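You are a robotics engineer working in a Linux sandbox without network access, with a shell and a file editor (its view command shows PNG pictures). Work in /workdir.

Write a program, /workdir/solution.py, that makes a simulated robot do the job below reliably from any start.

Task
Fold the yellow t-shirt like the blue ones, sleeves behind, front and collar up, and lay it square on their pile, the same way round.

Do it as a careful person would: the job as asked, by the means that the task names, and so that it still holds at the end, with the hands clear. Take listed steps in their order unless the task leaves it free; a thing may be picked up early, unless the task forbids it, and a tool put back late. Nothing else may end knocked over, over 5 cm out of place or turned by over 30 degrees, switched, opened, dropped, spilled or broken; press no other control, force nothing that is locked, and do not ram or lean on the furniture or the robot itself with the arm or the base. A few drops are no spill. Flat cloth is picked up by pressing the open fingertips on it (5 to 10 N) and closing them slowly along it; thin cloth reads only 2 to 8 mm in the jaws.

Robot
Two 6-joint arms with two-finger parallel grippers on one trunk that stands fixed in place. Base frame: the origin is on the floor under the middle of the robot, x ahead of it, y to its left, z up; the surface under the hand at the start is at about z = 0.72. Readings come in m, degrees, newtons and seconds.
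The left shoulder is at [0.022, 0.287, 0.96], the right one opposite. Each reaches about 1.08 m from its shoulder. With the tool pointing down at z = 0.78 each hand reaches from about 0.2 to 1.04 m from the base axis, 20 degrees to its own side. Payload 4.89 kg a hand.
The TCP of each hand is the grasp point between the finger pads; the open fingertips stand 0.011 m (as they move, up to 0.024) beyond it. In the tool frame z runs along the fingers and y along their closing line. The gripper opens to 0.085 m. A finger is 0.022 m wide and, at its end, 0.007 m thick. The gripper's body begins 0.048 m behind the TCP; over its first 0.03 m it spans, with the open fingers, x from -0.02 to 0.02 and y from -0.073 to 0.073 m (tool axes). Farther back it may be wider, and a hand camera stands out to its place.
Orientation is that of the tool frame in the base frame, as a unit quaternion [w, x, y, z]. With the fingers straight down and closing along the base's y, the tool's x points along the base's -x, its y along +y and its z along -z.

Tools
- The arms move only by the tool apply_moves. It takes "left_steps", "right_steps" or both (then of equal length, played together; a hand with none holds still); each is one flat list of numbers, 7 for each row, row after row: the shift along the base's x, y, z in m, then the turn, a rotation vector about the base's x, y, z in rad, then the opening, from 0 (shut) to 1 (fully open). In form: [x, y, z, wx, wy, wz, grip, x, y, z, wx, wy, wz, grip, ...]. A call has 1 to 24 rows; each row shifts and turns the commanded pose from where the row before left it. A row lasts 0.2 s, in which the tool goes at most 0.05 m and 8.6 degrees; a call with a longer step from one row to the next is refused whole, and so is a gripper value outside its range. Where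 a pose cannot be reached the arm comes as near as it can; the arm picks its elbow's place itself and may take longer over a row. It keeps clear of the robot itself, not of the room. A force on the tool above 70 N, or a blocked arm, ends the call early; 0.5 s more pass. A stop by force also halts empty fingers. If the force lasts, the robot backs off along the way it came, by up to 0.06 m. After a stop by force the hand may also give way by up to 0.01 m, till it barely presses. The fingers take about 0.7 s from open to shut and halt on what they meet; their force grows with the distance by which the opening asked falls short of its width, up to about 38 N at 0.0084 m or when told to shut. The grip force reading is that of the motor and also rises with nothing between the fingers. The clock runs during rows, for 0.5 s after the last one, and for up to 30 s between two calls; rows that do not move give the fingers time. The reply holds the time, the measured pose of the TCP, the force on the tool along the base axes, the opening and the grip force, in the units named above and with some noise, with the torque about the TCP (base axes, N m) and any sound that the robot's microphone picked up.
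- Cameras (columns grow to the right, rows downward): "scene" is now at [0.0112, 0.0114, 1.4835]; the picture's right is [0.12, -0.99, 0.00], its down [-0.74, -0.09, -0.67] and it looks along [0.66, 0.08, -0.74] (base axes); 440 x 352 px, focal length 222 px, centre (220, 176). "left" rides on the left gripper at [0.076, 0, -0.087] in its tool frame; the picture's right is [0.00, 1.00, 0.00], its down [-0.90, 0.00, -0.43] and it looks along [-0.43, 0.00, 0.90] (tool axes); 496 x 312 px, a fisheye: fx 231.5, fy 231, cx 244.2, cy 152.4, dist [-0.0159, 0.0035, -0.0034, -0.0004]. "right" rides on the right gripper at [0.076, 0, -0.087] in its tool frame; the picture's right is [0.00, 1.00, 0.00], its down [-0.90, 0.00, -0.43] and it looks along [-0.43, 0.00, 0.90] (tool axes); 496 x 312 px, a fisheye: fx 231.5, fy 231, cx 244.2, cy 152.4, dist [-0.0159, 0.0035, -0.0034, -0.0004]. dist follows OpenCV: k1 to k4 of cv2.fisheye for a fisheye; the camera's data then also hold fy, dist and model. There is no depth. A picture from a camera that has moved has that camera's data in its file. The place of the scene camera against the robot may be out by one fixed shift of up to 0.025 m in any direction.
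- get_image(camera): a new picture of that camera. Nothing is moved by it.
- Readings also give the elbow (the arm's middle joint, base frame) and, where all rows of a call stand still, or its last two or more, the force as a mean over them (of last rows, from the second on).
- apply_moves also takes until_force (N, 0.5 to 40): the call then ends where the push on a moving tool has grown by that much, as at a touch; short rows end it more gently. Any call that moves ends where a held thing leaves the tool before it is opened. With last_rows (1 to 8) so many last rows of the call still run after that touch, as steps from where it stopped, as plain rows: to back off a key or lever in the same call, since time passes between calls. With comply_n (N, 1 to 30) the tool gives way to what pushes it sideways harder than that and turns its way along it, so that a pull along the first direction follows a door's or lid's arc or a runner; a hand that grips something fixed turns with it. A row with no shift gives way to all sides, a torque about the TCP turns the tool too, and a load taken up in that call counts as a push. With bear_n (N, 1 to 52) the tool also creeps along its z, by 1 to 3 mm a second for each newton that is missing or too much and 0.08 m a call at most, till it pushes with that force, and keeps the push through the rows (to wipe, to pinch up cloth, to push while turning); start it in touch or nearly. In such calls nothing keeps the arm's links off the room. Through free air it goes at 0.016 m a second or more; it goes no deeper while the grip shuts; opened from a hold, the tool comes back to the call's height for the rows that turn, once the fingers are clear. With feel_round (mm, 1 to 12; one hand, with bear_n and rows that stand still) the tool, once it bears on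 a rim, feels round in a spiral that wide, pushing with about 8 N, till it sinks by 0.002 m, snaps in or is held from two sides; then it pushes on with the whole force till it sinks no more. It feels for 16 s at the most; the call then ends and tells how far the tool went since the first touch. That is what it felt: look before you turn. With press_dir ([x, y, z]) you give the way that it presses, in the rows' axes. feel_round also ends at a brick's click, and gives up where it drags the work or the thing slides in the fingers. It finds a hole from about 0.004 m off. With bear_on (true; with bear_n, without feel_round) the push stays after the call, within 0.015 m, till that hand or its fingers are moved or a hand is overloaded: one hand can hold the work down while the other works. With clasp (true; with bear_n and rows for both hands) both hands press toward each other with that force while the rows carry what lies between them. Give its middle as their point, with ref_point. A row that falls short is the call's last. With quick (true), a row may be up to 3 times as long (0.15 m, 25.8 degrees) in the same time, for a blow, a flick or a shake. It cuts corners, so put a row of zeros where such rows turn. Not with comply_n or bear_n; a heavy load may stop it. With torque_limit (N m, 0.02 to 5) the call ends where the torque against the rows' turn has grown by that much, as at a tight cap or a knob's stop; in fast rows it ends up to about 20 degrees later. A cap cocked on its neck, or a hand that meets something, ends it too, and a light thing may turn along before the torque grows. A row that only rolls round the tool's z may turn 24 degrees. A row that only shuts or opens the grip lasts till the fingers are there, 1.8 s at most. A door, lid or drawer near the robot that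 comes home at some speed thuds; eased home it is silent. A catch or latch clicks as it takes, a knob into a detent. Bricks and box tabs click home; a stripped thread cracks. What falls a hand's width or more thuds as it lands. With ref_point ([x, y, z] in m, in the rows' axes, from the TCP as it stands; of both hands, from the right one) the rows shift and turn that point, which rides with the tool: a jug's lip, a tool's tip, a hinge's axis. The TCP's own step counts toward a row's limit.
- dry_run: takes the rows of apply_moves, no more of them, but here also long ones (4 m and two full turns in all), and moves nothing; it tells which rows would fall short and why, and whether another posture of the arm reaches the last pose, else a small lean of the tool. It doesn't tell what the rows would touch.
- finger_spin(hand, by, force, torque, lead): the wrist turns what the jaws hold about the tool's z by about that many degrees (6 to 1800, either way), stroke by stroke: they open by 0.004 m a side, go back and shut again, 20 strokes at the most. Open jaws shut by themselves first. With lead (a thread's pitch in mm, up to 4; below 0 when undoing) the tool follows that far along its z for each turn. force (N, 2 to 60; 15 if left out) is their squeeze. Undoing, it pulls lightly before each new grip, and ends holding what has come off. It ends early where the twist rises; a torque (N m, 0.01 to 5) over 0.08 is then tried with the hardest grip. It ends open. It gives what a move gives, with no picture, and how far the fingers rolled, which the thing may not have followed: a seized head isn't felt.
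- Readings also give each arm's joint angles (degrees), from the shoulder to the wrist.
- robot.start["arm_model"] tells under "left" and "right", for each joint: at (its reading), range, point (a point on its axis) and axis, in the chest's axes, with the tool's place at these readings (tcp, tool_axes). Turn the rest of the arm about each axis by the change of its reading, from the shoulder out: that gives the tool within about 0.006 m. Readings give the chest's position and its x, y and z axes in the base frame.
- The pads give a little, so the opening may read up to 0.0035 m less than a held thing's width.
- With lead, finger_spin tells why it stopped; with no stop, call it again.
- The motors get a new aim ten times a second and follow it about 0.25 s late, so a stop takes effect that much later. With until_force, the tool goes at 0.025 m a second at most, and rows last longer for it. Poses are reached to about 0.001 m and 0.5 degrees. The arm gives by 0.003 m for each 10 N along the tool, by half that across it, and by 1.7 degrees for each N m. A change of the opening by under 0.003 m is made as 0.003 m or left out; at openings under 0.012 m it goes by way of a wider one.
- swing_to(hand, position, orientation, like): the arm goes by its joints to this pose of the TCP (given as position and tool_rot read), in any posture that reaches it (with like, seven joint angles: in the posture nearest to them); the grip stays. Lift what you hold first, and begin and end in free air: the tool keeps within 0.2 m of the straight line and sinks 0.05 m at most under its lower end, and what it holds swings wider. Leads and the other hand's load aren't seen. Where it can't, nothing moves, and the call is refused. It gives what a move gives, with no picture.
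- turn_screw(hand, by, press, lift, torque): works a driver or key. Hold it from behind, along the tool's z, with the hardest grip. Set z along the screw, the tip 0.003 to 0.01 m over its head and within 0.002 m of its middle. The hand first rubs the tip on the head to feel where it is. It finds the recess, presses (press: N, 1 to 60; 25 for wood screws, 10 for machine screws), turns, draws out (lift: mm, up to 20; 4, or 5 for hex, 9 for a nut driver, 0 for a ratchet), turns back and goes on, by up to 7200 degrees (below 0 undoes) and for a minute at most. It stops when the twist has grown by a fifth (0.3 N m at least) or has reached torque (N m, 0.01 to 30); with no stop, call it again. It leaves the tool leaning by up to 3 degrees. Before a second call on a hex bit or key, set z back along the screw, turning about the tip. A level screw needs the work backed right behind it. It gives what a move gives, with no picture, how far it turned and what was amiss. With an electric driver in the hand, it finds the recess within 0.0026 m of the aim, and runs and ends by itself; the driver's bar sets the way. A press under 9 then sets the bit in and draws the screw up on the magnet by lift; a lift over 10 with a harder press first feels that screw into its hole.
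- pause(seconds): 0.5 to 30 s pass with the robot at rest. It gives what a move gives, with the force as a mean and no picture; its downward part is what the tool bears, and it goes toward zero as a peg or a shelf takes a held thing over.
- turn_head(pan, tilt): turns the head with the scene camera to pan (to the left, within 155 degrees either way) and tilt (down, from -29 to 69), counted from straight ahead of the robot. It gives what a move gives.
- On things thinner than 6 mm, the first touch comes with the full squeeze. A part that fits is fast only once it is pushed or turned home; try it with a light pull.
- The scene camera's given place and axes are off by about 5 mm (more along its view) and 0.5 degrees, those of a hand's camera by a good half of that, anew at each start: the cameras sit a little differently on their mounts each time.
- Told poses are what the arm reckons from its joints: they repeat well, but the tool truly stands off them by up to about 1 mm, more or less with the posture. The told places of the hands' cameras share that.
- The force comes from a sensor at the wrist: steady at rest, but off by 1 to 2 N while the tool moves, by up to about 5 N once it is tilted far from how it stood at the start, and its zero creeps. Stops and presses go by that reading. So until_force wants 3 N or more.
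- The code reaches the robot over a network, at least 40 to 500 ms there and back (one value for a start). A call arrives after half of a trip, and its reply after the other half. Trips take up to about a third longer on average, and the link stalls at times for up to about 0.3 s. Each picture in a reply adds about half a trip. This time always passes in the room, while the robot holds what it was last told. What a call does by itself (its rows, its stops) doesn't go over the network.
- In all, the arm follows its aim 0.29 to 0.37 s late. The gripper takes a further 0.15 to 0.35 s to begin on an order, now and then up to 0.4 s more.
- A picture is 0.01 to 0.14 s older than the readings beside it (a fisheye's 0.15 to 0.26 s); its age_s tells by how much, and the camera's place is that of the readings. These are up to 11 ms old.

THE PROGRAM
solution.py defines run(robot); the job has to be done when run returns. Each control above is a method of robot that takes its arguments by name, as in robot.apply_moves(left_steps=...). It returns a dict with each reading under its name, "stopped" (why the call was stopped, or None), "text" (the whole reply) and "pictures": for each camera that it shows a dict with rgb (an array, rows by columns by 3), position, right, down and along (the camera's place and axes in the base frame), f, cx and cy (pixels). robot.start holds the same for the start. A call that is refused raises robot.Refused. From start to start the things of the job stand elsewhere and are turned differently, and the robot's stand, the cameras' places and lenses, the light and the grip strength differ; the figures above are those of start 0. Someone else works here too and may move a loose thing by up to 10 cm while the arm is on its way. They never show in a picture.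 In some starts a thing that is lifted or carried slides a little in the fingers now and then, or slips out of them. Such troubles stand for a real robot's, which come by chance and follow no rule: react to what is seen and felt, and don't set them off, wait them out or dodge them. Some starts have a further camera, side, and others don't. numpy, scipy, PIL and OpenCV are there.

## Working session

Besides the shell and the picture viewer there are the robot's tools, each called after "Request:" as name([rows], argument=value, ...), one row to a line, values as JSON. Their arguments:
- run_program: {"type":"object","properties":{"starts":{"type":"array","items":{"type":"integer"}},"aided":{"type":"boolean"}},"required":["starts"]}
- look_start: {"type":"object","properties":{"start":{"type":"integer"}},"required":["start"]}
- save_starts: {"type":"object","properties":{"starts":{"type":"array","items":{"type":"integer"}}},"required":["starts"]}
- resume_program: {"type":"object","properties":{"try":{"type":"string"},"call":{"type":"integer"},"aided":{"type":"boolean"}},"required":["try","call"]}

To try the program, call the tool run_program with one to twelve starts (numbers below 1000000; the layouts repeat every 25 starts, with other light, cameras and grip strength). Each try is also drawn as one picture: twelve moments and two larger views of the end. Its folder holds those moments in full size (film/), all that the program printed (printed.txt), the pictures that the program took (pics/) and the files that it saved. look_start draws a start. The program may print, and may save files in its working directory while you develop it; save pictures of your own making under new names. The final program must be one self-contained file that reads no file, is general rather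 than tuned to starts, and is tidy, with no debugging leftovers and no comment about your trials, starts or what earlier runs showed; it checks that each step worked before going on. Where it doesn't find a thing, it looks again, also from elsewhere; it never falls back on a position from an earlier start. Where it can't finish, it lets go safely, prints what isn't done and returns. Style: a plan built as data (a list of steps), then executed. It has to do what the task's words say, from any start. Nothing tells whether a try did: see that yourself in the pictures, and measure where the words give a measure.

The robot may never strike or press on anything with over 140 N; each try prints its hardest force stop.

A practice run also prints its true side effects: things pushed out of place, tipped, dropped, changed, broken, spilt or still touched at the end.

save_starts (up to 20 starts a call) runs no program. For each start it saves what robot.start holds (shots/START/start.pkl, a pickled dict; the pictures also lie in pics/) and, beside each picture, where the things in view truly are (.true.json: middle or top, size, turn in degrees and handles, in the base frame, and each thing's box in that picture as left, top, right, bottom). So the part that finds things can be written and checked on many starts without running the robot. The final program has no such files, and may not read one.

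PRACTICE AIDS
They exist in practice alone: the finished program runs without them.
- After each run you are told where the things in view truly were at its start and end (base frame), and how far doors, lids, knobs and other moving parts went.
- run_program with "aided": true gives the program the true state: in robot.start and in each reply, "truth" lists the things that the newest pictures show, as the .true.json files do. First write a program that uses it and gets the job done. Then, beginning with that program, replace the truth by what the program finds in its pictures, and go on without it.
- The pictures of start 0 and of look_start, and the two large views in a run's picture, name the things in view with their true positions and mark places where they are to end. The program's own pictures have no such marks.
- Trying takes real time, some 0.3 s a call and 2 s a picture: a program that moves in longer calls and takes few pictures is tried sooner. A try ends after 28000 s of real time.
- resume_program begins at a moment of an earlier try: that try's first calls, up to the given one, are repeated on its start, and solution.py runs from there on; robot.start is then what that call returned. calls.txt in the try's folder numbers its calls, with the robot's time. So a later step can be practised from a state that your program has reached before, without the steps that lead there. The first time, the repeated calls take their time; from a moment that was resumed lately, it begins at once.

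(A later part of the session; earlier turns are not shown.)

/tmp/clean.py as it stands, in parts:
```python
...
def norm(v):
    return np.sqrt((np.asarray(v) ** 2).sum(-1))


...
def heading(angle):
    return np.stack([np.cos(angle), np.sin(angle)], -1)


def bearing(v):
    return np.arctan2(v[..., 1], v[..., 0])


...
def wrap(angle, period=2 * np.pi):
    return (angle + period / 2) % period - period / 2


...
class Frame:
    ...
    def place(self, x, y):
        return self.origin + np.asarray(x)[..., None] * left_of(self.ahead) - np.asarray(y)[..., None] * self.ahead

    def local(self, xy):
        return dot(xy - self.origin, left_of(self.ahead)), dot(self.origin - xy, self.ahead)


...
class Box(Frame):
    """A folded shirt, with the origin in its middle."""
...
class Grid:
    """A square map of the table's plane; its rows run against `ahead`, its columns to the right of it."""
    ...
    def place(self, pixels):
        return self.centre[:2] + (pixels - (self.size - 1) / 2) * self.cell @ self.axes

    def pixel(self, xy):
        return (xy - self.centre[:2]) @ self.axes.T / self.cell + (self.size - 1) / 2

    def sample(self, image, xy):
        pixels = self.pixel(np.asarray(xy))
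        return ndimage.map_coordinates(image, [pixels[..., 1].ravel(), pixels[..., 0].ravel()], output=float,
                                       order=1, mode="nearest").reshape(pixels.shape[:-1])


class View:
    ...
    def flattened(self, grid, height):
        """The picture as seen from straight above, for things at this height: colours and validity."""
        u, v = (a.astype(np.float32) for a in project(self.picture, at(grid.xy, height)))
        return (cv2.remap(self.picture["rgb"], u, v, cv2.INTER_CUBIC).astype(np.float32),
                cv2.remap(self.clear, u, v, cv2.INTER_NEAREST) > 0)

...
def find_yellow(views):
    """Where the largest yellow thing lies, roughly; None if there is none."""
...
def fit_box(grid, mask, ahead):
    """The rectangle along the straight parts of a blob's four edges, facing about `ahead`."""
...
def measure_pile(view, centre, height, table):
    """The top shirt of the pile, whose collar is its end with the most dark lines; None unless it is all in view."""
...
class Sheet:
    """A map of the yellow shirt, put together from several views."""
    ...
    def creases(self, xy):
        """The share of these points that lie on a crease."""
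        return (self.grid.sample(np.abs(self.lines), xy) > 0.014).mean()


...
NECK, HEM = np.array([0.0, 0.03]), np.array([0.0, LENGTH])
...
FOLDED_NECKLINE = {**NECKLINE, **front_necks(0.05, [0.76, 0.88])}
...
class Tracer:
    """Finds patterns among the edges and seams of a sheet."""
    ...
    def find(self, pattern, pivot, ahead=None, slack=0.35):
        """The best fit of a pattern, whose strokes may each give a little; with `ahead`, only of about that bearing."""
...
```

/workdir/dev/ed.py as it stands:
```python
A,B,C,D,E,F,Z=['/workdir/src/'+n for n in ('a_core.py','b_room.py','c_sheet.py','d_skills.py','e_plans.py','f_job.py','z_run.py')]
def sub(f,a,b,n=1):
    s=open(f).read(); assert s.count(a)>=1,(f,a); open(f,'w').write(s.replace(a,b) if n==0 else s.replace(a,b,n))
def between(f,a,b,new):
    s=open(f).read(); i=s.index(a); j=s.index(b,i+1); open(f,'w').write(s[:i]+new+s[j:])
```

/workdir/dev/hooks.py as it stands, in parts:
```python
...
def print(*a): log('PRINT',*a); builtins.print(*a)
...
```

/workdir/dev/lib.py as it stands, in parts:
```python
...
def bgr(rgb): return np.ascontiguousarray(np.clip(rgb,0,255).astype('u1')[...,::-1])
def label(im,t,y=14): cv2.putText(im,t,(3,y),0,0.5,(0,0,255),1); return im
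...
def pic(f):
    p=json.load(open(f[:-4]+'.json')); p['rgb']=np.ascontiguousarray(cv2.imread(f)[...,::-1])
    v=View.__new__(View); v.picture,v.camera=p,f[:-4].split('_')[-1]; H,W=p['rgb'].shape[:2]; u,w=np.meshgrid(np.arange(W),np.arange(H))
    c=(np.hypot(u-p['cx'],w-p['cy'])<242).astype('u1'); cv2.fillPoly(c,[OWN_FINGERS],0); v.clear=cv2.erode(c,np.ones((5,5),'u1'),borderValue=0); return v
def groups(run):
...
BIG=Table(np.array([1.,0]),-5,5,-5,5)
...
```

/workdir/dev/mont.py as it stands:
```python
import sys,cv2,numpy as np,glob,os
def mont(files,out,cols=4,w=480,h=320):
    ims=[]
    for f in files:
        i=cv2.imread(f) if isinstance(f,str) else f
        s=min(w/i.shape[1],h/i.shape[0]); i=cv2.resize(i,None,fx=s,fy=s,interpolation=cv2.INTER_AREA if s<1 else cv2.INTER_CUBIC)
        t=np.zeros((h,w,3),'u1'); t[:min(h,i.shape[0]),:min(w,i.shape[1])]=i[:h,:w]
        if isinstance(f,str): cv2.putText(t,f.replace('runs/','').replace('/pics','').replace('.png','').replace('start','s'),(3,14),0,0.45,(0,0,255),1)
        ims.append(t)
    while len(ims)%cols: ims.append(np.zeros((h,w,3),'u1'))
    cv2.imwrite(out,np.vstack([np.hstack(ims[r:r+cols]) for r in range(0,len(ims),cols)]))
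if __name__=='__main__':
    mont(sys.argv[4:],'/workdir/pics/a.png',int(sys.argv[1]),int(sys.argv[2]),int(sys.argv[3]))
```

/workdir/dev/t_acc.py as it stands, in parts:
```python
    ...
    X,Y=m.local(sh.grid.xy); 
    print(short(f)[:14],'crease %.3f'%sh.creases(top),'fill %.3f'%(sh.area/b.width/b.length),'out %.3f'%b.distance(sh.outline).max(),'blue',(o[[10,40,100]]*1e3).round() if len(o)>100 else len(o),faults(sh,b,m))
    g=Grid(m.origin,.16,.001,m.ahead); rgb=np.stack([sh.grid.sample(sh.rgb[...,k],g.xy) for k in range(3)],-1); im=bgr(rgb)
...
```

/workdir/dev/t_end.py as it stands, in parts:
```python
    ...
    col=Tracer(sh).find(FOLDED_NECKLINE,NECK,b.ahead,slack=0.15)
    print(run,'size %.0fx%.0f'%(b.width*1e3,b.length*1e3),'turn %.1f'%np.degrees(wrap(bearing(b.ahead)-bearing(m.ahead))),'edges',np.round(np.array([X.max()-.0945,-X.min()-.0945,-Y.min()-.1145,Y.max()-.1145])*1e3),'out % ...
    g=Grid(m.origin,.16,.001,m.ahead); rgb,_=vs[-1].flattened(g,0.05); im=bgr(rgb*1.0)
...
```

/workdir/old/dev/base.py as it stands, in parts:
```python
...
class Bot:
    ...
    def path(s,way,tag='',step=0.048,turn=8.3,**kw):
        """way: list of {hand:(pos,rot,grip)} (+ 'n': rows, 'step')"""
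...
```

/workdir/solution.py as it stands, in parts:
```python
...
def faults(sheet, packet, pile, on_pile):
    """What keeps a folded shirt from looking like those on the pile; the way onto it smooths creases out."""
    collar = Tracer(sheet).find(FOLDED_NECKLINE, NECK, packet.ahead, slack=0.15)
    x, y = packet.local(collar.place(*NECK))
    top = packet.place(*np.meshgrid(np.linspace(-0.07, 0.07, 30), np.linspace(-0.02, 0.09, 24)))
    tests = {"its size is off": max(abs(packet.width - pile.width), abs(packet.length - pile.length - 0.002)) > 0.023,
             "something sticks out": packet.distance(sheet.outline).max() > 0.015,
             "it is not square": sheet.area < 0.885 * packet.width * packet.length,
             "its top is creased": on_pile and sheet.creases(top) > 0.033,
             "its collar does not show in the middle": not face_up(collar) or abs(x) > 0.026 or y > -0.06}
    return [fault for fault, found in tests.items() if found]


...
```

```bash
cd /workdir; cat src/b_room.py src/c_sheet.py; cat dev/lib.py
```

```text
# ---------------------------------------------------------------- finding the table

@dataclass
class Table:
    """A rectangle: `inward` points away from the robot; the limits are along it and along its left."""
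    inward: np.ndarray
    near: float
    far: float
    right: float
    left: float

    def margin(self, xy):
        """How far points lie inside the table's edge."""
        a, b = dot(xy, self.inward), dot(xy, left_of(self.inward))
        return np.minimum(np.minimum(a - self.near, self.far - a), np.minimum(b - self.right, self.left - b))

    def headroom(self, xy):
        """How high a hand may go; over the back of the table it stays low, to keep the wrist under any wall shelf."""
        return np.interp(dot(xy, self.inward) - self.near, [0.37, 0.41], [0.7, 0.38])


def extra_blue(rgb, valid):
    """Blueness over that of the grey surroundings, which takes out the camera's colour cast."""
    blue = blueness(rgb)
    return (blue - np.median(blue[valid])) * valid if valid.any() else np.zeros_like(blue)


def find_yellow(views):
    """Where the largest yellow thing lies, roughly; None if there is none."""
    grid = Grid(np.array([0.55, 0.0]), 1.1, 0.008)
    votes, seen = np.zeros((2, grid.size, grid.size))
    for view in views:
        rgb, valid = view.flattened(grid, 0.02)
        votes += valid & (yellowness(rgb) > 0.4)
        seen += valid
    blob = largest_blob(opened((votes >= 0.6 * np.maximum(seen, 1)) & (norm(grid.xy) < 1.25), 3))
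    return grid.xy[blob].mean(0) if blob.sum() * grid.cell ** 2 > 0.004 else None


def find_table(views, inside):
    """The table's edges are the straight lines round a point on it that all views put in the same place."""
    grid = Grid(inside, 1.2, 0.005)
    slopes = []
    for view in views:
        rgb, valid = view.flattened(grid, 0.0)
        things = opened((yellowness(rgb) > 0.4) | (extra_blue(rgb, valid & (norm(grid.xy - inside) < 0.4)) > 0.12), 3)
        things |= valid & (blueness(rgb) > np.median(blueness(rgb)[valid]) + 0.2) if valid.any() else False
        valid = ndimage.binary_erosion(valid, iterations=4) & ~ndimage.binary_dilation(things, iterations=8)
        shade = np.log(cv2.GaussianBlur(rgb, (0, 0), 1.2) + 10)
        shade = shade + 3 * (shade - shade.mean(-1, keepdims=True))
        gradient = np.stack([cv2.Sobel(shade, cv2.CV_32F, 1, 0), cv2.Sobel(shade, cv2.CV_32F, 0, 1)], -1)
        gradient = gradient @ grid.axes.astype(np.float32)
        gradient /= np.sqrt((gradient ** 2).sum((2, 3), keepdims=True)) + 0.25
        slopes.append((gradient[..., 0] * valid[..., None], gradient[..., 1] * valid[..., None], valid.astype(np.float32)))

    def evidence(normal, offsets, spread):
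        xy = inside + offsets[:, None, None] * normal + spread[:, None] * left_of(normal)
        u, v = np.moveaxis(grid.pixel(xy).astype(np.float32), -1, 0)
        total, weight = np.zeros(len(offsets)), np.full(len(offsets), 0.3 * len(spread))
        for layers in slopes:
            gx, gy, valid = (cv2.remap(layer, u, v, cv2.INTER_LINEAR) for layer in layers)
            count = valid.sum(1)
            total += np.sqrt(count * norm((gx * normal[0] + gy * normal[1]).sum(1)))
            weight += count
        return (total / weight) ** 2

    def first_line(normal, spread):
        offsets = np.arange(0.2, 1.1, 0.005)
        strength = evidence(normal, offsets, spread)
        peaks = (strength == ndimage.maximum_filter1d(strength, 7)) & (strength > max(0.1, 0.55 * strength.max()))
        return offsets[peaks.argmax()] if peaks.any() else None

    offsets, spread = np.arange(0.05, 0.45, 0.005), np.arange(-0.6, 0.6, 0.01)
    angles = bearing(inside) + np.radians(np.arange(-50, 50, 0.7))
    strength = np.array([evidence(-heading(angle), offsets, spread) for angle in angles])
    i, j = np.unravel_index(strength.argmax(), strength.shape)
    if strength[i, j] < 0.1:
        return None
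    inward, near = heading(angles[i]), offsets[j]
    depth = np.arange(0.02 - near, 0.6 - near, 0.01)
    far = first_line(inward, spread)
    left, right = first_line(left_of(inward), -depth), first_line(-left_of(inward), depth)
    a, b = inside @ inward, inside @ left_of(inward)
    return Table(inward, a - near, a + (far or 0.6 - near), b - (right or 0.55), b + (left or 0.55))


# ---------------------------------------------------------------- finding the pile

# What a folded shirt has beyond the straight edges of its top: its rounded sides and the points of its collar.
ROUNDING, COLLAR_OVERHANG = 0.008, 0.013


def find_blue(views, table):
    """Where the largest blue thing on the table lies, roughly; None if there is none."""
    grid = Grid(np.array([0.55, 0.0]), 1.2, 0.008)
    on_table = table.margin(grid.xy) > 0.02
    votes, seen = np.zeros((2, grid.size, grid.size))
    for view in views:
        rgb, valid = view.flattened(grid, 0.03)
        votes += extra_blue(rgb, valid & on_table) > 0.15
        seen += valid
    blob = largest_blob(opened(votes >= 0.6 * np.maximum(seen, 1), 5))
    return grid.xy[blob].mean(0) if blob.sum() * grid.cell ** 2 > 0.008 else None


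def fit_box(grid, mask, ahead):
    """The rectangle along the straight parts of a blob's four edges, facing about `ahead`."""
    points = grid.xy[mask]
    angle = np.radians(cv2.minAreaRect((points * 1000).astype(np.float32))[2])
    frame = Frame(points.mean(0), heading(bearing(ahead) + wrap(angle - bearing(ahead), np.pi / 2)))
    stations, steps = np.linspace(-0.065, 0.065, 14), np.arange(0, 0.3, 0.001)

    def edge(way):
        probes = frame.origin + stations[:, None, None] * left_of(way) + steps[:, None] * way
        return grid.sample(mask, probes).sum(1) * 0.001

    def slant(reach):
        return np.median((reach[7:] - reach[:7]) / (stations[7] - stations[0]))

    def edges():
        return [edge(heading(bearing(frame.ahead) + quarter * np.pi / 2)) for quarter in range(4)]

    frame.ahead = heading(bearing(frame.ahead) - np.mean([slant(reach) for reach in edges()]))
    top, left, bottom, right = (np.median(reach) for reach in edges())
    return Box(frame.place((left - right) / 2, (bottom - top) / 2), frame.ahead, left + right, top + bottom)


def pile_height(views, centre):
    """The height at which two views of the pile's top agree best."""
    grid = Grid(centre, 0.17, 0.002)

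    def agreement(height):
        (a, seen_a), (b, seen_b) = (view.flattened(grid, height) for view in views)
        a, b = (blurred(np.log(over(rgb[..., 0], 0) + 10), 1) for rgb in (a, b))
        both = ndimage.binary_erosion(seen_a & seen_b, iterations=8)
        a, b = (np.tanh(30 * (shade - blurred(shade, 3)))[both] for shade in (a, b))
        return a @ b / np.sqrt((a @ a) * (b @ b) + 1e-9)

    return max(np.arange(0.015, 0.1, 0.003), key=agreement)


def measure_pile(view, centre, height, table):
    """The top shirt of the pile, whose collar is its end with the most dark lines; None unless it is all in view."""
    grid = Grid(centre, 0.26, 0.002)
    (rgb, valid), (foot, _) = view.flattened(grid, height), view.flattened(grid, 0.3 * height)
    bare = valid & (table.margin(grid.xy) > 0.02) & (norm(grid.xy - centre) > 0.16) & (yellowness(rgb) < 0.3)
    if bare.sum() < 500:
        return None
    blue, low_blue = (blurred(blueness(colours * 150 / np.median(rgb[bare], 0)), 1) for colours in (rgb, foot))
    level = max(0.5 * np.percentile(blue[norm(grid.xy - centre) < 0.1], 75), 0.08)
    mask = ndimage.binary_fill_holes(largest_blob(opened((blue > level) & (low_blue > level) & valid, 5)))
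    if mask.sum() * grid.cell ** 2 < 0.02 or not valid[ndimage.binary_dilation(mask, iterations=2)].all():
        return None
    box = fit_box(grid, mask, table.inward)
    box = box if box.length > box.width else fit_box(grid, mask, left_of(box.ahead))
    x, y = np.meshgrid(np.linspace(-0.05, 0.05, 30), np.linspace(0.03, 0.085, 20))
    lines = np.abs(dark_lines(rgb, mask))
    ends = [grid.sample(lines, box.place(x, sign * y)).mean() for sign in (-1, 1)]
    ahead = box.ahead * np.sign(ends[0] - ends[1])
    return Box(box.origin + COLLAR_OVERHANG / 2 * ahead, ahead, box.width + ROUNDING,
               box.length + COLLAR_OVERHANG + ROUNDING / 4, height)


# ---------------------------------------------------------------- the shirt as seen from above

class Sheet:
    """A map of the yellow shirt, put together from several views."""

    def __init__(self, views, centre, table, height=0.004):
        self.grid = grid = Grid(np.asarray(centre, float), 0.44, 0.002)
        margin = table.margin(grid.xy)
        self.rgb, self.lines, total = 0, 0, np.zeros(margin.shape)
        for view in views:
            rgb, valid = view.flattened(grid, height)
            yellow = yellowness(rgb)
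            bare = valid & (margin > 0.02) & (yellow < 0.3)
            if bare.sum() > 500:
                fade = np.minimum(cv2.distanceTransform(valid.astype(np.uint8), cv2.DIST_L2, 3) / 8, 1)
                weight = fade ** 4 * (view.sharpness(grid.xy) / 400) ** 10
                rgb *= 150 / np.median(rgb[bare][::7], 0)
                self.rgb += weight[..., None] * rgb
                self.lines += weight * dark_lines(rgb, ndimage.binary_erosion(valid & (yellowness(rgb) > 0.4)))
                total += weight
        if not total.any():
            raise Setback("the table is not in sight")
        self.rgb, self.lines = self.rgb / (total[..., None] + 1e-30), self.lines / (total + 1e-30)
        yellow = (blurred(yellowness(self.rgb), 0.8) > 0.42) & (margin > -0.04)
        self.mask = ndimage.binary_fill_holes(largest_blob(opened(yellow, 3)))
        self.points = grid.xy[self.mask]
        self.area = len(self.points) * grid.cell ** 2
        if self.area < 0.004:
            raise Setback("the yellow shirt is not in sight")
        self.centre = self.points.mean(0)
        contour = max(cv2.findContours(self.mask.astype(np.uint8), cv2.RETR_EXTERNAL, cv2.CHAIN_APPROX_NONE)[0], key=len)
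        self.outline = grid.place(contour[:, 0].astype(float))
        unknown = ndimage.binary_dilation(total == 0, iterations=3, border_value=1)
        self.hidden = self.outline[grid.sample(unknown, self.outline) > 0]

    def inward(self, tip):
        """The direction from a point of the outline into the cloth."""
        return unit(self.points[norm(self.points - tip) < 0.04].mean(0) - tip)

    def extent(self, start, way, breadth=0.006):
        """How far the shirt reaches from a point along a direction."""
        offsets = self.points - start
        return np.max((offsets @ way)[np.abs(offsets @ left_of(way)) < breadth], initial=0.0)

    def creases(self, xy):
        """The share of these points that lie on a crease."""
        return (self.grid.sample(np.abs(self.lines), xy) > 0.014).mean()


# ---------------------------------------------------------------- recognising parts of the shirt

LENGTH, HALF_WIDTH, SHOULDER = 0.43, 0.159, (0.125, 0.041)
SLEEVE = np.array([(0.137, 0.045), (0.248, 0.108), (0.203, 0.188), (0.162, 0.176)])
CUFF, SIDE_END = (0.236, 0.13), (HALF_WIDTH, 0.395)
FRONT_NECK = np.array([(0, 0.074), (0.02, 0.07), (0.037, 0.058), (0.05, 0.038), (0.057, 0.016)])
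WAIST = 0.31
NECK, HEM = np.array([0.0, 0.03]), np.array([0.0, LENGTH])


class Stroke:
    """A line of the shirt's pattern: a "seam", an "edge" with the cloth on its right, or a "rim", which is either."""

    def __init__(self, kind, weight, corners, side=1):
        corners = (np.array(corners) * [side, 1])[::side]
        run = np.concatenate([[0], np.cumsum(norm(np.diff(corners, axis=0)))])
        stations = np.linspace(0, run[-1], min(int(run[-1] / 0.009), 16) + 2)
        points = np.stack([np.interp(stations, run, values) for values in corners.T], -1)
        self.kind, self.weight = kind, weight
        self.points, self.normals = (points[1:] + points[:-1]) / 2, unit(np.diff(points, axis=0)) @ [[0, -1], [1, 0]]


def both_sides(name, kind, weight, corners):
    return {(name, side): Stroke(kind, weight, corners, side) for side in (1, -1)}


def across(kind, weight, corners):
    return Stroke(kind, weight, [*((-x, y) for x, y in corners[:0:-1]), *corners])


def front_necks(weight, depths):
    """The front of the neckline, which lies deeper or shallower as the cloth is drawn."""
    return {("front neck", depth): across("seam", weight, FRONT_NECK * [1, depth]) for depth in depths}


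COLLAR = {"collar": across("rim", 0.15, [(0, 0.012), (0.025, 0.009), (0.046, 0.001)]),
          "back neck": across("seam", 0.2, [(0, 0.025), (0.025, 0.021), (0.042, 0.013)]),
          **front_necks(0.2, [1.0])}
YOKE = {**COLLAR, **front_necks(0.0, [0.76, 0.88, 1.12]),
        **both_sides("shoulder", "rim", 0.175, [(0.056, 0.006), (0.137, 0.045)]),
        **both_sides("armhole", "seam", 0.15, [(0.134, 0.052), (0.128, 0.08), (0.130, 0.11), (0.14, 0.145)])}
NECKLINE = {**COLLAR, **both_sides("shoulder", "rim", 0.125, [(0.054, 0.004), (0.08, 0.017)])}
FOLDED_NECKLINE = {**NECKLINE, **front_necks(0.05, [0.76, 0.88])}
TAIL = {"hem": across("edge", 0.25, [(0, LENGTH), (-0.15, LENGTH)]),
        "stitch": across("seam", 0.3, [(0, LENGTH - 0.015), (0.15, LENGTH - 0.015)]),
        **both_sides("flank", "edge", 0.225, [(HALF_WIDTH, LENGTH - 0.15), (HALF_WIDTH, LENGTH - 0.01)])}


@dataclass
class Match(Frame):
    """Where a pattern fits, how well, and how well each of its strokes does."""
    score: float
    strokes: dict


class Tracer:
    """Finds patterns among the edges and seams of a sheet."""
    TURNS, PAD = 24, 112

    def __init__(self, sheet):
        rows, columns = np.nonzero(sheet.mask)
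        window = np.s_[max(rows.min() - 8, 0):rows.max() + 8, max(columns.min() - 8, 0):columns.max() + 8]
        self.grid, self.corner = sheet.grid, np.array([window[1].start, window[0].start]) - self.PAD
        soft, lines = blurred(sheet.mask[window], 2.0), sheet.lines[window].astype(np.complex64)
        slope = (cv2.Sobel(soft, cv2.CV_32F, 0, 1) + 1j * cv2.Sobel(soft, cv2.CV_32F, 1, 0)) / 1.55
        strength = np.abs(lines) + 1e-9
        edges, seams = [], []
        for turn in np.exp(-2j * np.pi * np.arange(self.TURNS) / self.TURNS).astype(np.complex64):
            edges.append(np.abs(slope) * over((slope * turn).real / (np.abs(slope) + 1e-9), 0) ** 8)
            along = (lines * turn * turn).real / strength
            seams.append(1.6 * blurred(np.minimum(strength / 0.011, 1) * along * along * along, 1.2))
        self.maps = {kind: np.pad(np.minimum(layers, 1), ((0, 0), (self.PAD,) * 2, (self.PAD,) * 2))
                     for kind, layers in (("edge", edges), ("seam", seams), ("rim", np.maximum(edges, seams)))}

    def layout(self, stroke, pivot, angle):
        """The layer of the maps and the offset in cells for each point of a stroke, turned about a pivot."""
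        frame = Frame(np.zeros(2), heading(angle))
        layers = np.round(bearing(frame.place(*stroke.normals.T)) / (2 * np.pi) * self.TURNS).astype(int) % self.TURNS
        return layers, frame.place(*(stroke.points - pivot).T) @ self.grid.axes.T / self.grid.cell

    def find(self, pattern, pivot, ahead=None, slack=0.35):
        """The best fit of a pattern, whose strokes may each give a little; with `ahead`, only of about that bearing."""
        angles = np.radians(np.arange(0, 360, 5)) if ahead is None else bearing(ahead) + np.arange(-slack, slack, 0.06)
        coarse = {kind: np.ascontiguousarray(maps[:, ::2, ::2]) for kind, maps in self.maps.items()}
        pad = self.PAD // 2
        height, width = np.array(coarse["edge"].shape[1:]) - 2 * pad
        fits = []
        for angle in angles:
            scores = {}
            for name, stroke in pattern.items():
                layers, offsets = self.layout(stroke, pivot, angle)
                total = np.zeros((height, width), np.float32)
                for layer, (u, v) in zip(layers, np.round(offsets / 2).astype(int) + pad):
                    total += coarse[stroke.kind][layer, v:v + height, u:u + width]
                scores[name] = total / len(layers)
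            rigid = sum(stroke.weight * scores[name] for name, stroke in pattern.items())
            scores = {name: cv2.dilate(score, None) for name, score in scores.items()}
            supple = sum(stroke.weight * scores[name] for name, stroke in pattern.items())
            v, u = np.unravel_index((supple + 0.5 * rigid).argmax(), rigid.shape)
            fits.append((supple[v, u] + 0.5 * rigid[v, u], supple[v, u], angle, np.array([u, v]),
                         {name: score[v, u] for name, score in scores.items()}))
        _, score, angle, cell, strokes = max(fits, key=lambda fit: fit[0])
        spot = Frame(self.grid.place(2.0 * (cell + pad) + self.corner), heading(angle))
        return Match(spot.place(*-pivot), spot.ahead, score, strokes)


import glob,pickle,sys,os
exec(''.join(open(f).read() for f in sorted(glob.glob('/workdir/src/[a-y]_*.py'))))
sys.path.insert(0,'/workdir/dev')
from mont import mont
np.set_printoptions(precision=3, suppress=True, linewidth=200)
def load(f):
    d=pickle.load(open(f,'rb')); vs=[]
    for p,c,cl in d['views']:
        v=View.__new__(View); v.picture,v.camera=p,c; H,W=p['rgb'].shape[:2]; v.clear=np.unpackbits(cl)[:H*W].reshape(H,W); vs.append(v)
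    d['views']=vs; d['table']=d['table'] and Table(**d['table']); d['shirt']=d['truth'].get('yellow t-shirt')
    return d
def bgr(rgb): return np.ascontiguousarray(np.clip(rgb,0,255).astype('u1')[...,::-1])
def label(im,t,y=14): cv2.putText(im,t,(3,y),0,0.5,(0,0,255),1); return im
def short(f): return f.replace('runs/','').replace('start','s').replace('.pkl','').replace('/workdir/','')
import json
def pic(f):
    p=json.load(open(f[:-4]+'.json')); p['rgb']=np.ascontiguousarray(cv2.imread(f)[...,::-1])
    v=View.__new__(View); v.picture,v.camera=p,f[:-4].split('_')[-1]; H,W=p['rgb'].shape[:2]; u,w=np.meshgrid(np.arange(W),np.arange(H))
    c=(np.hypot(u-p['cx'],w-p['cy'])<242).astype('u1'); cv2.fillPoly(c,[OWN_FINGERS],0); v.clear=cv2.erode(c,np.ones((5,5),'u1'),borderValue=0); return v
def groups(run):
    times={int(l.split()[0]):float(l.split()[1]) for l in open(run+'/calls.txt') if l[0].isdigit()}
    out=[]; last=-9
    for f in sorted(glob.glob(run+'/pics/*_left.png')+glob.glob(run+'/pics/*_right.png')):
        n=int(os.path.basename(f)[:3])
        if n==0: continue
        if n-last>1: out.append((n,times.get(n,0),[]))
        out[-1][2].append(f); last=n
    return out
BIG=Table(np.array([1.,0]),-5,5,-5,5)
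def sheet_of(files,level=0.004):
    vs=[pic(f) for f in files]; c=find_yellow(vs)
    return vs,Sheet(vs,c,BIG,level)
```

View /workdir/pics/b.png

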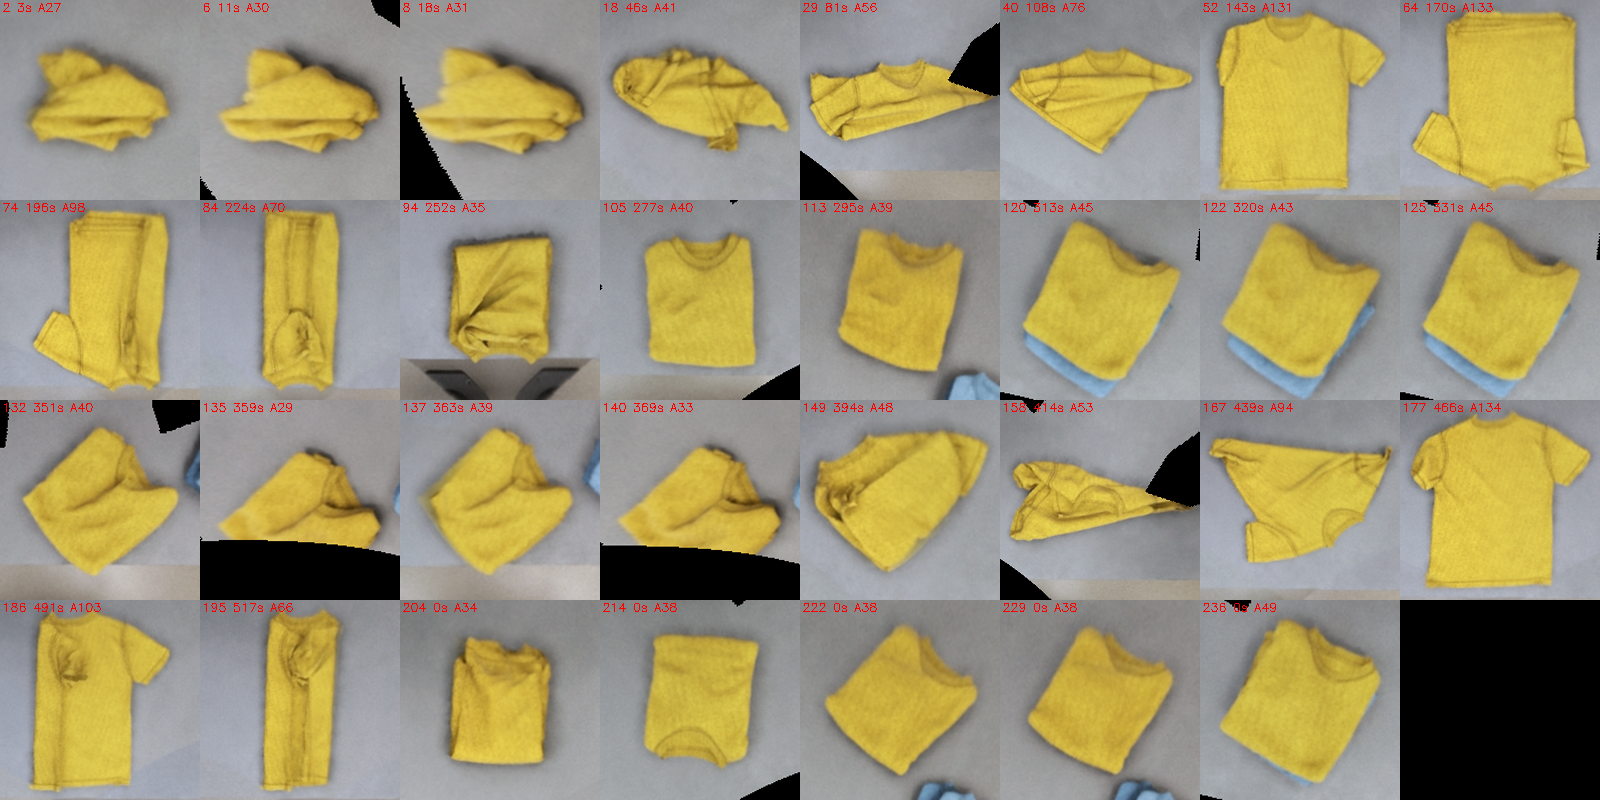

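```bash
cd /workdir; cat > dev/t_pilemove.py <<'EOF'
exec(open('/workdir/dev/lib.py').read())
run='runs/'+sys.argv[1]; c=np.array([float(sys.argv[2]),float(sys.argv[3])]); ims=[]
for f in sorted(glob.glob(run+'/pics/*_right.png')+glob.glob(run+'/pics/*_left.png')):
    n=int(os.path.basename(f)[:3])
    if n==0: continue
    v=pic(f); g=Grid(c,.24,.0015); rgb,ok=v.flattened(g,0.042)
    if ok[norm(g.xy-c)<0.15].mean()<0.97 or norm(np.array(v.picture['position'][:2])-c)>0.33: continue
    try: p=measure_pile(v,c,0.042,BIG)
    except Exception as e: p=None
    if p: print(n,np.round(p.origin,3),'%.1f'%(np.degrees(bearing(p.ahead))-90),'%.3f %.3f'%(p.width,p.length))
    im=bgr(rgb); 
    if len(sys.argv)>4:
        m=Box(c,heading(np.radians(float(sys.argv[4])+90)),0.189,0.229)
        cv2.polylines(im,[np.round(g.pixel(m.place(np.array([-1,1,1,-1])*m.width/2,np.array([-1,-1,1,1])*m.length/2))).astype('i4')],True,(0,0,255),1)
    ims.append(label(im,str(n)))
mont(ims,'/workdir/pics/b.png',5,320,320)
EOF
python3 dev/t_pilemove.py 046_start121 0.799 -0.661 -113
```

```text
8 [ 0.799 -0.658] -113.1 0.184 0.224
107 [ 0.8   -0.659] -112.9 0.183 0.223
135 [ 0.775 -0.663] -122.0 0.200 0.225
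140 [ 0.775 -0.662] -122.0 0.201 0.225
216 [ 0.774 -0.662] -121.8 0.199 0.225
```

View /workdir/pics/b.png

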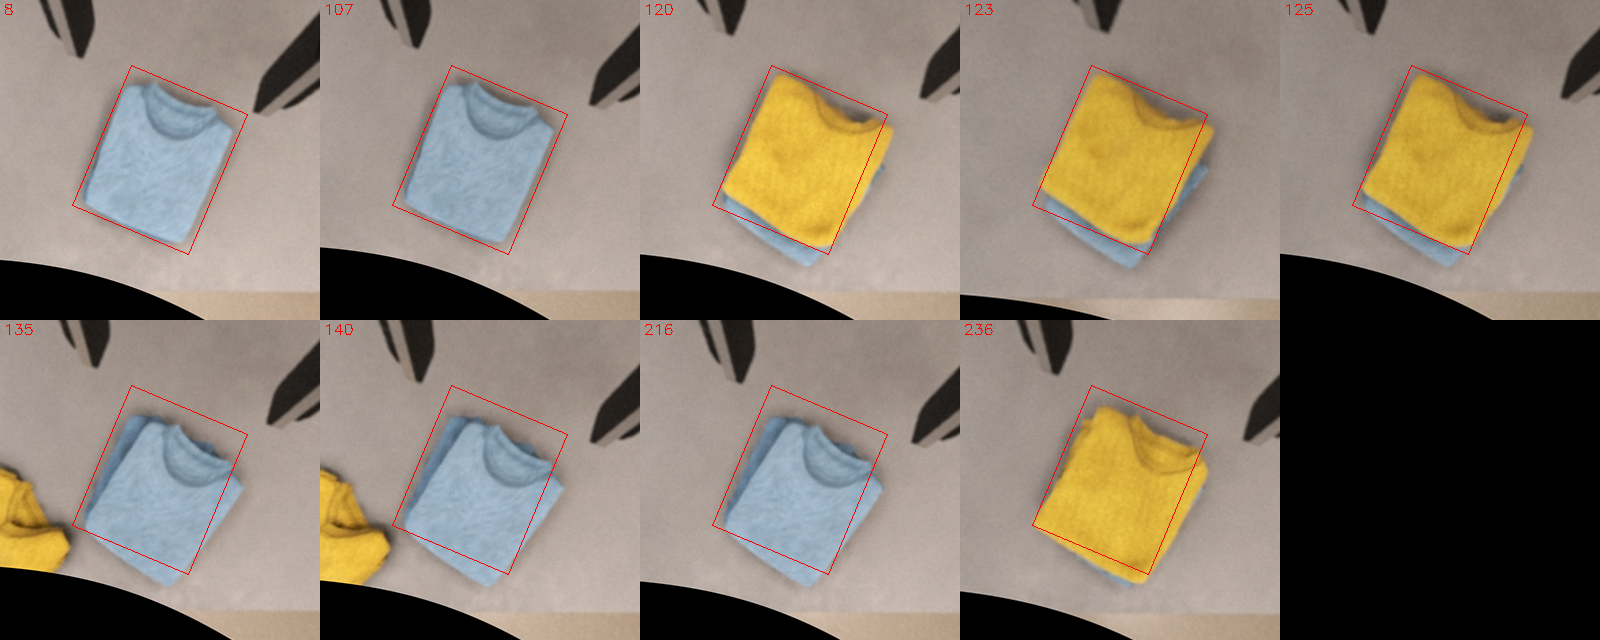

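```bash
cd /workdir; cat > dev/t_crease.py <<'EOF'
exec(open('/workdir/dev/lib.py').read())
ims=[]
for run in sorted(glob.glob('runs/044_*')+glob.glob('runs/046_*')):
    if run[-3:] in ('101','112'): continue
    n,t,fs=groups(run)[-1]; vs=[pic(f) for f in fs]; c=find_yellow(vs); sh=Sheet(vs,c,BIG,0.043)
    a=Tracer(sh).find(FOLDED_NECKLINE,NECK).ahead
    b=fit_box(sh.grid,sh.mask,a); yy=b.local(sh.outline)[1]; b=replace(b,origin=b.place(0,(yy.min()+yy.max())/2),length=np.ptp(yy))
    top=b.place(*np.meshgrid(np.linspace(-0.07,0.07,30),np.linspace(-0.02,0.09,24)))
    col=Tracer(sh).find(FOLDED_NECKLINE,NECK,b.ahead,slack=0.15)
    L=sh.grid.sample(np.abs(sh.lines),top)
    print(run[5:],'crease %.3f'%sh.creases(top),'c.01 %.3f'%(L>0.01).mean(),'max %.3f'%L.max(),'collar x %.0f'%(b.local(col.place(*NECK))[0]*1e3),'collar turn %.1f'%np.degrees(wrap(bearing(col.ahead)-bearing(b.ahead))),'score %.2f'%col.score,'fill %.3f'%(sh.area/b.width/b.length))
    g=Grid(b.origin,.15,.0011,b.ahead); rgb,_=vs[-1].flattened(g,0.043); ims.append(label(bgr(rgb),run[5:]))
mont(ims,'/workdir/pics/b.png',6,266,266)
EOF
python3 dev/t_crease.py; python3 dev/t_end.py 046_start113 0.71 -0.642 -62 046_start114 0.733 -0.446 -70 046_start115 0.67 -0.558 -83 046_start116 0.147 -0.831 -167 046_start117 0.83 -0.502 -78 046_start118 0.716 -0.529 -77 046_start119 0.702 -0.567 -116 046_start120 0.791 -0.618 -106 046_start121 0.789 -0.654 -118 046_start122 0.841 -0.447 -80 046_start123 0.739 -0.584 -68 046_start124 0.725 -0.458 -76
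```

```text
044_start102 crease 0.006 c.01 0.014 max 0.019 collar x 10 collar turn 5.2 score 0.68 fill 0.906
044_start103 crease 0.000 c.01 0.001 max 0.011 collar x -3 collar turn 1.7 score 0.47 fill 0.952
044_start104 crease 0.006 c.01 0.042 max 0.015 collar x -5 collar turn -1.7 score 0.63 fill 0.927
044_start105 crease 0.014 c.01 0.037 max 0.020 collar x 1 collar turn 1.7 score 0.63 fill 0.930
044_start106 crease 0.000 c.01 0.003 max 0.011 collar x -9 collar turn 1.7 score 0.69 fill 0.930
044_start107 crease 0.000 c.01 0.001 max 0.012 collar x -1 collar turn 1.7 score 0.63 fill 0.910
044_start108 crease 0.001 c.01 0.013 max 0.016 collar x 2 collar turn 1.7 score 0.64 fill 0.925
044_start109 crease 0.001 c.01 0.008 max 0.014 collar x -4 collar turn -1.7 score 0.65 fill 0.921
044_start110 crease 0.000 c.01 0.001 max 0.012 collar x -6 collar turn 1.7 score 0.61 fill 0.919
044_start111 crease 0.022 c.01 0.049 max 0.029 collar x -9 collar turn 1.7 score 0.53 fill 0.941
046_start113 crease 0.000 c.01 0.000 max 0.010 collar x -6 collar turn 1.7 score 0.64 fill 0.924
046_start114 crease 0.003 c.01 0.015 max 0.016 collar x -6 collar turn 1.7 score 0.66 fill 0.933
046_start115 crease 0.001 c.01 0.001 max 0.016 collar x -11 collar turn -5.2 score 0.64 fill 0.918
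046_start116 crease 0.003 c.01 0.007 max 0.018 collar x -5 collar turn 5.2 score 0.55 fill 0.930
046_start117 crease 0.003 c.01 0.025 max 0.016 collar x -6 collar turn 1.7 score 0.65 fill 0.923
046_start118 crease 0.000 c.01 0.004 max 0.013 collar x -10 collar turn 1.7 score 0.69 fill 0.930
046_start119 crease 0.000 c.01 0.003 max 0.011 collar x -1 collar turn -1.7 score 0.70 fill 0.908
046_start120 crease 0.000 c.01 0.018 max 0.014 collar x -7 collar turn 1.7 score 0.66 fill 0.927
046_start121 crease 0.001 c.01 0.011 max 0.016 collar x -18 collar turn -1.7 score 0.52 fill 0.947
046_start122 crease 0.003 c.01 0.021 max 0.017 collar x 4 collar turn 1.7 score 0.66 fill 0.894
046_start123 crease 0.001 c.01 0.019 max 0.021 collar x -2 collar turn -1.7 score 0.74 fill 0.929
046_start124 crease 0.031 c.01 0.064 max 0.058 collar x -16 collar turn -1.7 score 0.52 fill 0.919
046_start113 size 184x226 turn 6.6 edges [15. -3.  6. -6.] out 5 fill 0.93 collar x -3 []
046_start114 size 184x214 turn -1.6 edges [-14.  13.  -6.  -8.] out 6 fill 0.94 collar x -6 []
046_start115 size 188x226 turn 6.5 edges [ 8. 10. -4.  3.] out 9 fill 0.92 collar x -13 []
046_start116 size 180x231 turn 2.2 edges [-11.  10.  -2.   5.] out 7 fill 0.93 collar x -9 []
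046_start117 size 180x228 turn 4.3 edges [-5.  6. -2.  4.] out 4 fill 0.92 collar x -5 []
046_start118 size 182x230 turn 5.3 edges [ 2.  3. -0.  7.] out 5 fill 0.93 collar x -8 []
046_start119 size 196x240 turn 7.7 edges [ 3. 21. 11.  4.] out 1 fill 0.91 collar x -1 []
046_start120 size 203x221 turn 1.0 edges [10. 10. -2. -6.] out 4 fill 0.93 collar x -5 []
046_start121 size 188x215 turn 0.3 edges [-12.  15. -13.  -1.] out 4 fill 0.95 collar x -16 []
046_start122 size 187x236 turn 0.5 edges [-11.  14.   1.   6.] out 4 fill 0.90 collar x 6 []
046_start123 size 186x224 turn 0.3 edges [ 1.  2. -5. -1.] out 5 fill 0.93 collar x -3 []
046_start124 size 192x217 turn -2.2 edges [ -9.  20. -16.   7.] out 6 fill 0.92 collar x -15 []
```

View /workdir/pics/b.png

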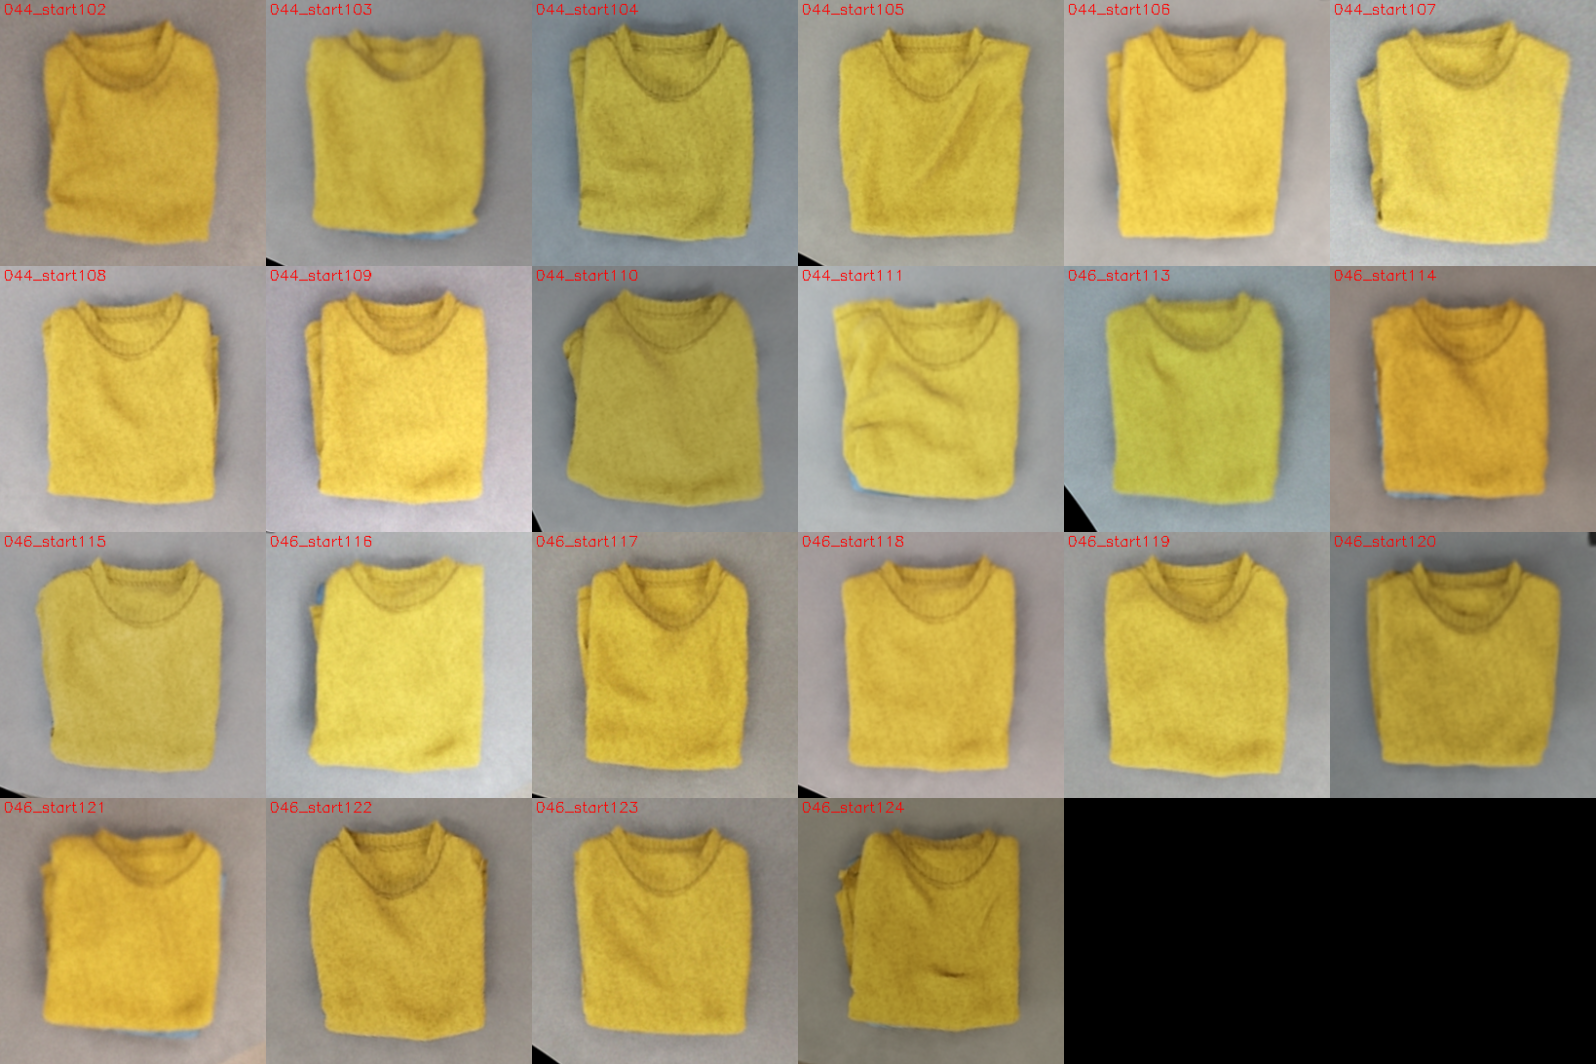

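```bash
cd /workdir; python3 - <<'EOF'
exec(open('dev/ed.py').read())
sub(E,'on_pile and sheet.creases(top) > 0.033','on_pile and sheet.creases(top) > 0.021')
EOF
cat src/*.py > solution.py; python3 -m py_compile solution.py; mkdir -p bak/src_047; cp src/*.py bak/src_047/; diff -r bak/src_045 src; md5sum solution.py
```

```text
diff -r bak/src_045/e_plans.py src/e_plans.py
133c133
<              "its top is creased": on_pile and sheet.creases(top) > 0.033,
---
>              "its top is creased": on_pile and sheet.creases(top) > 0.021,
f500e02103f4514616e5eb1996865a72  solution.py
```

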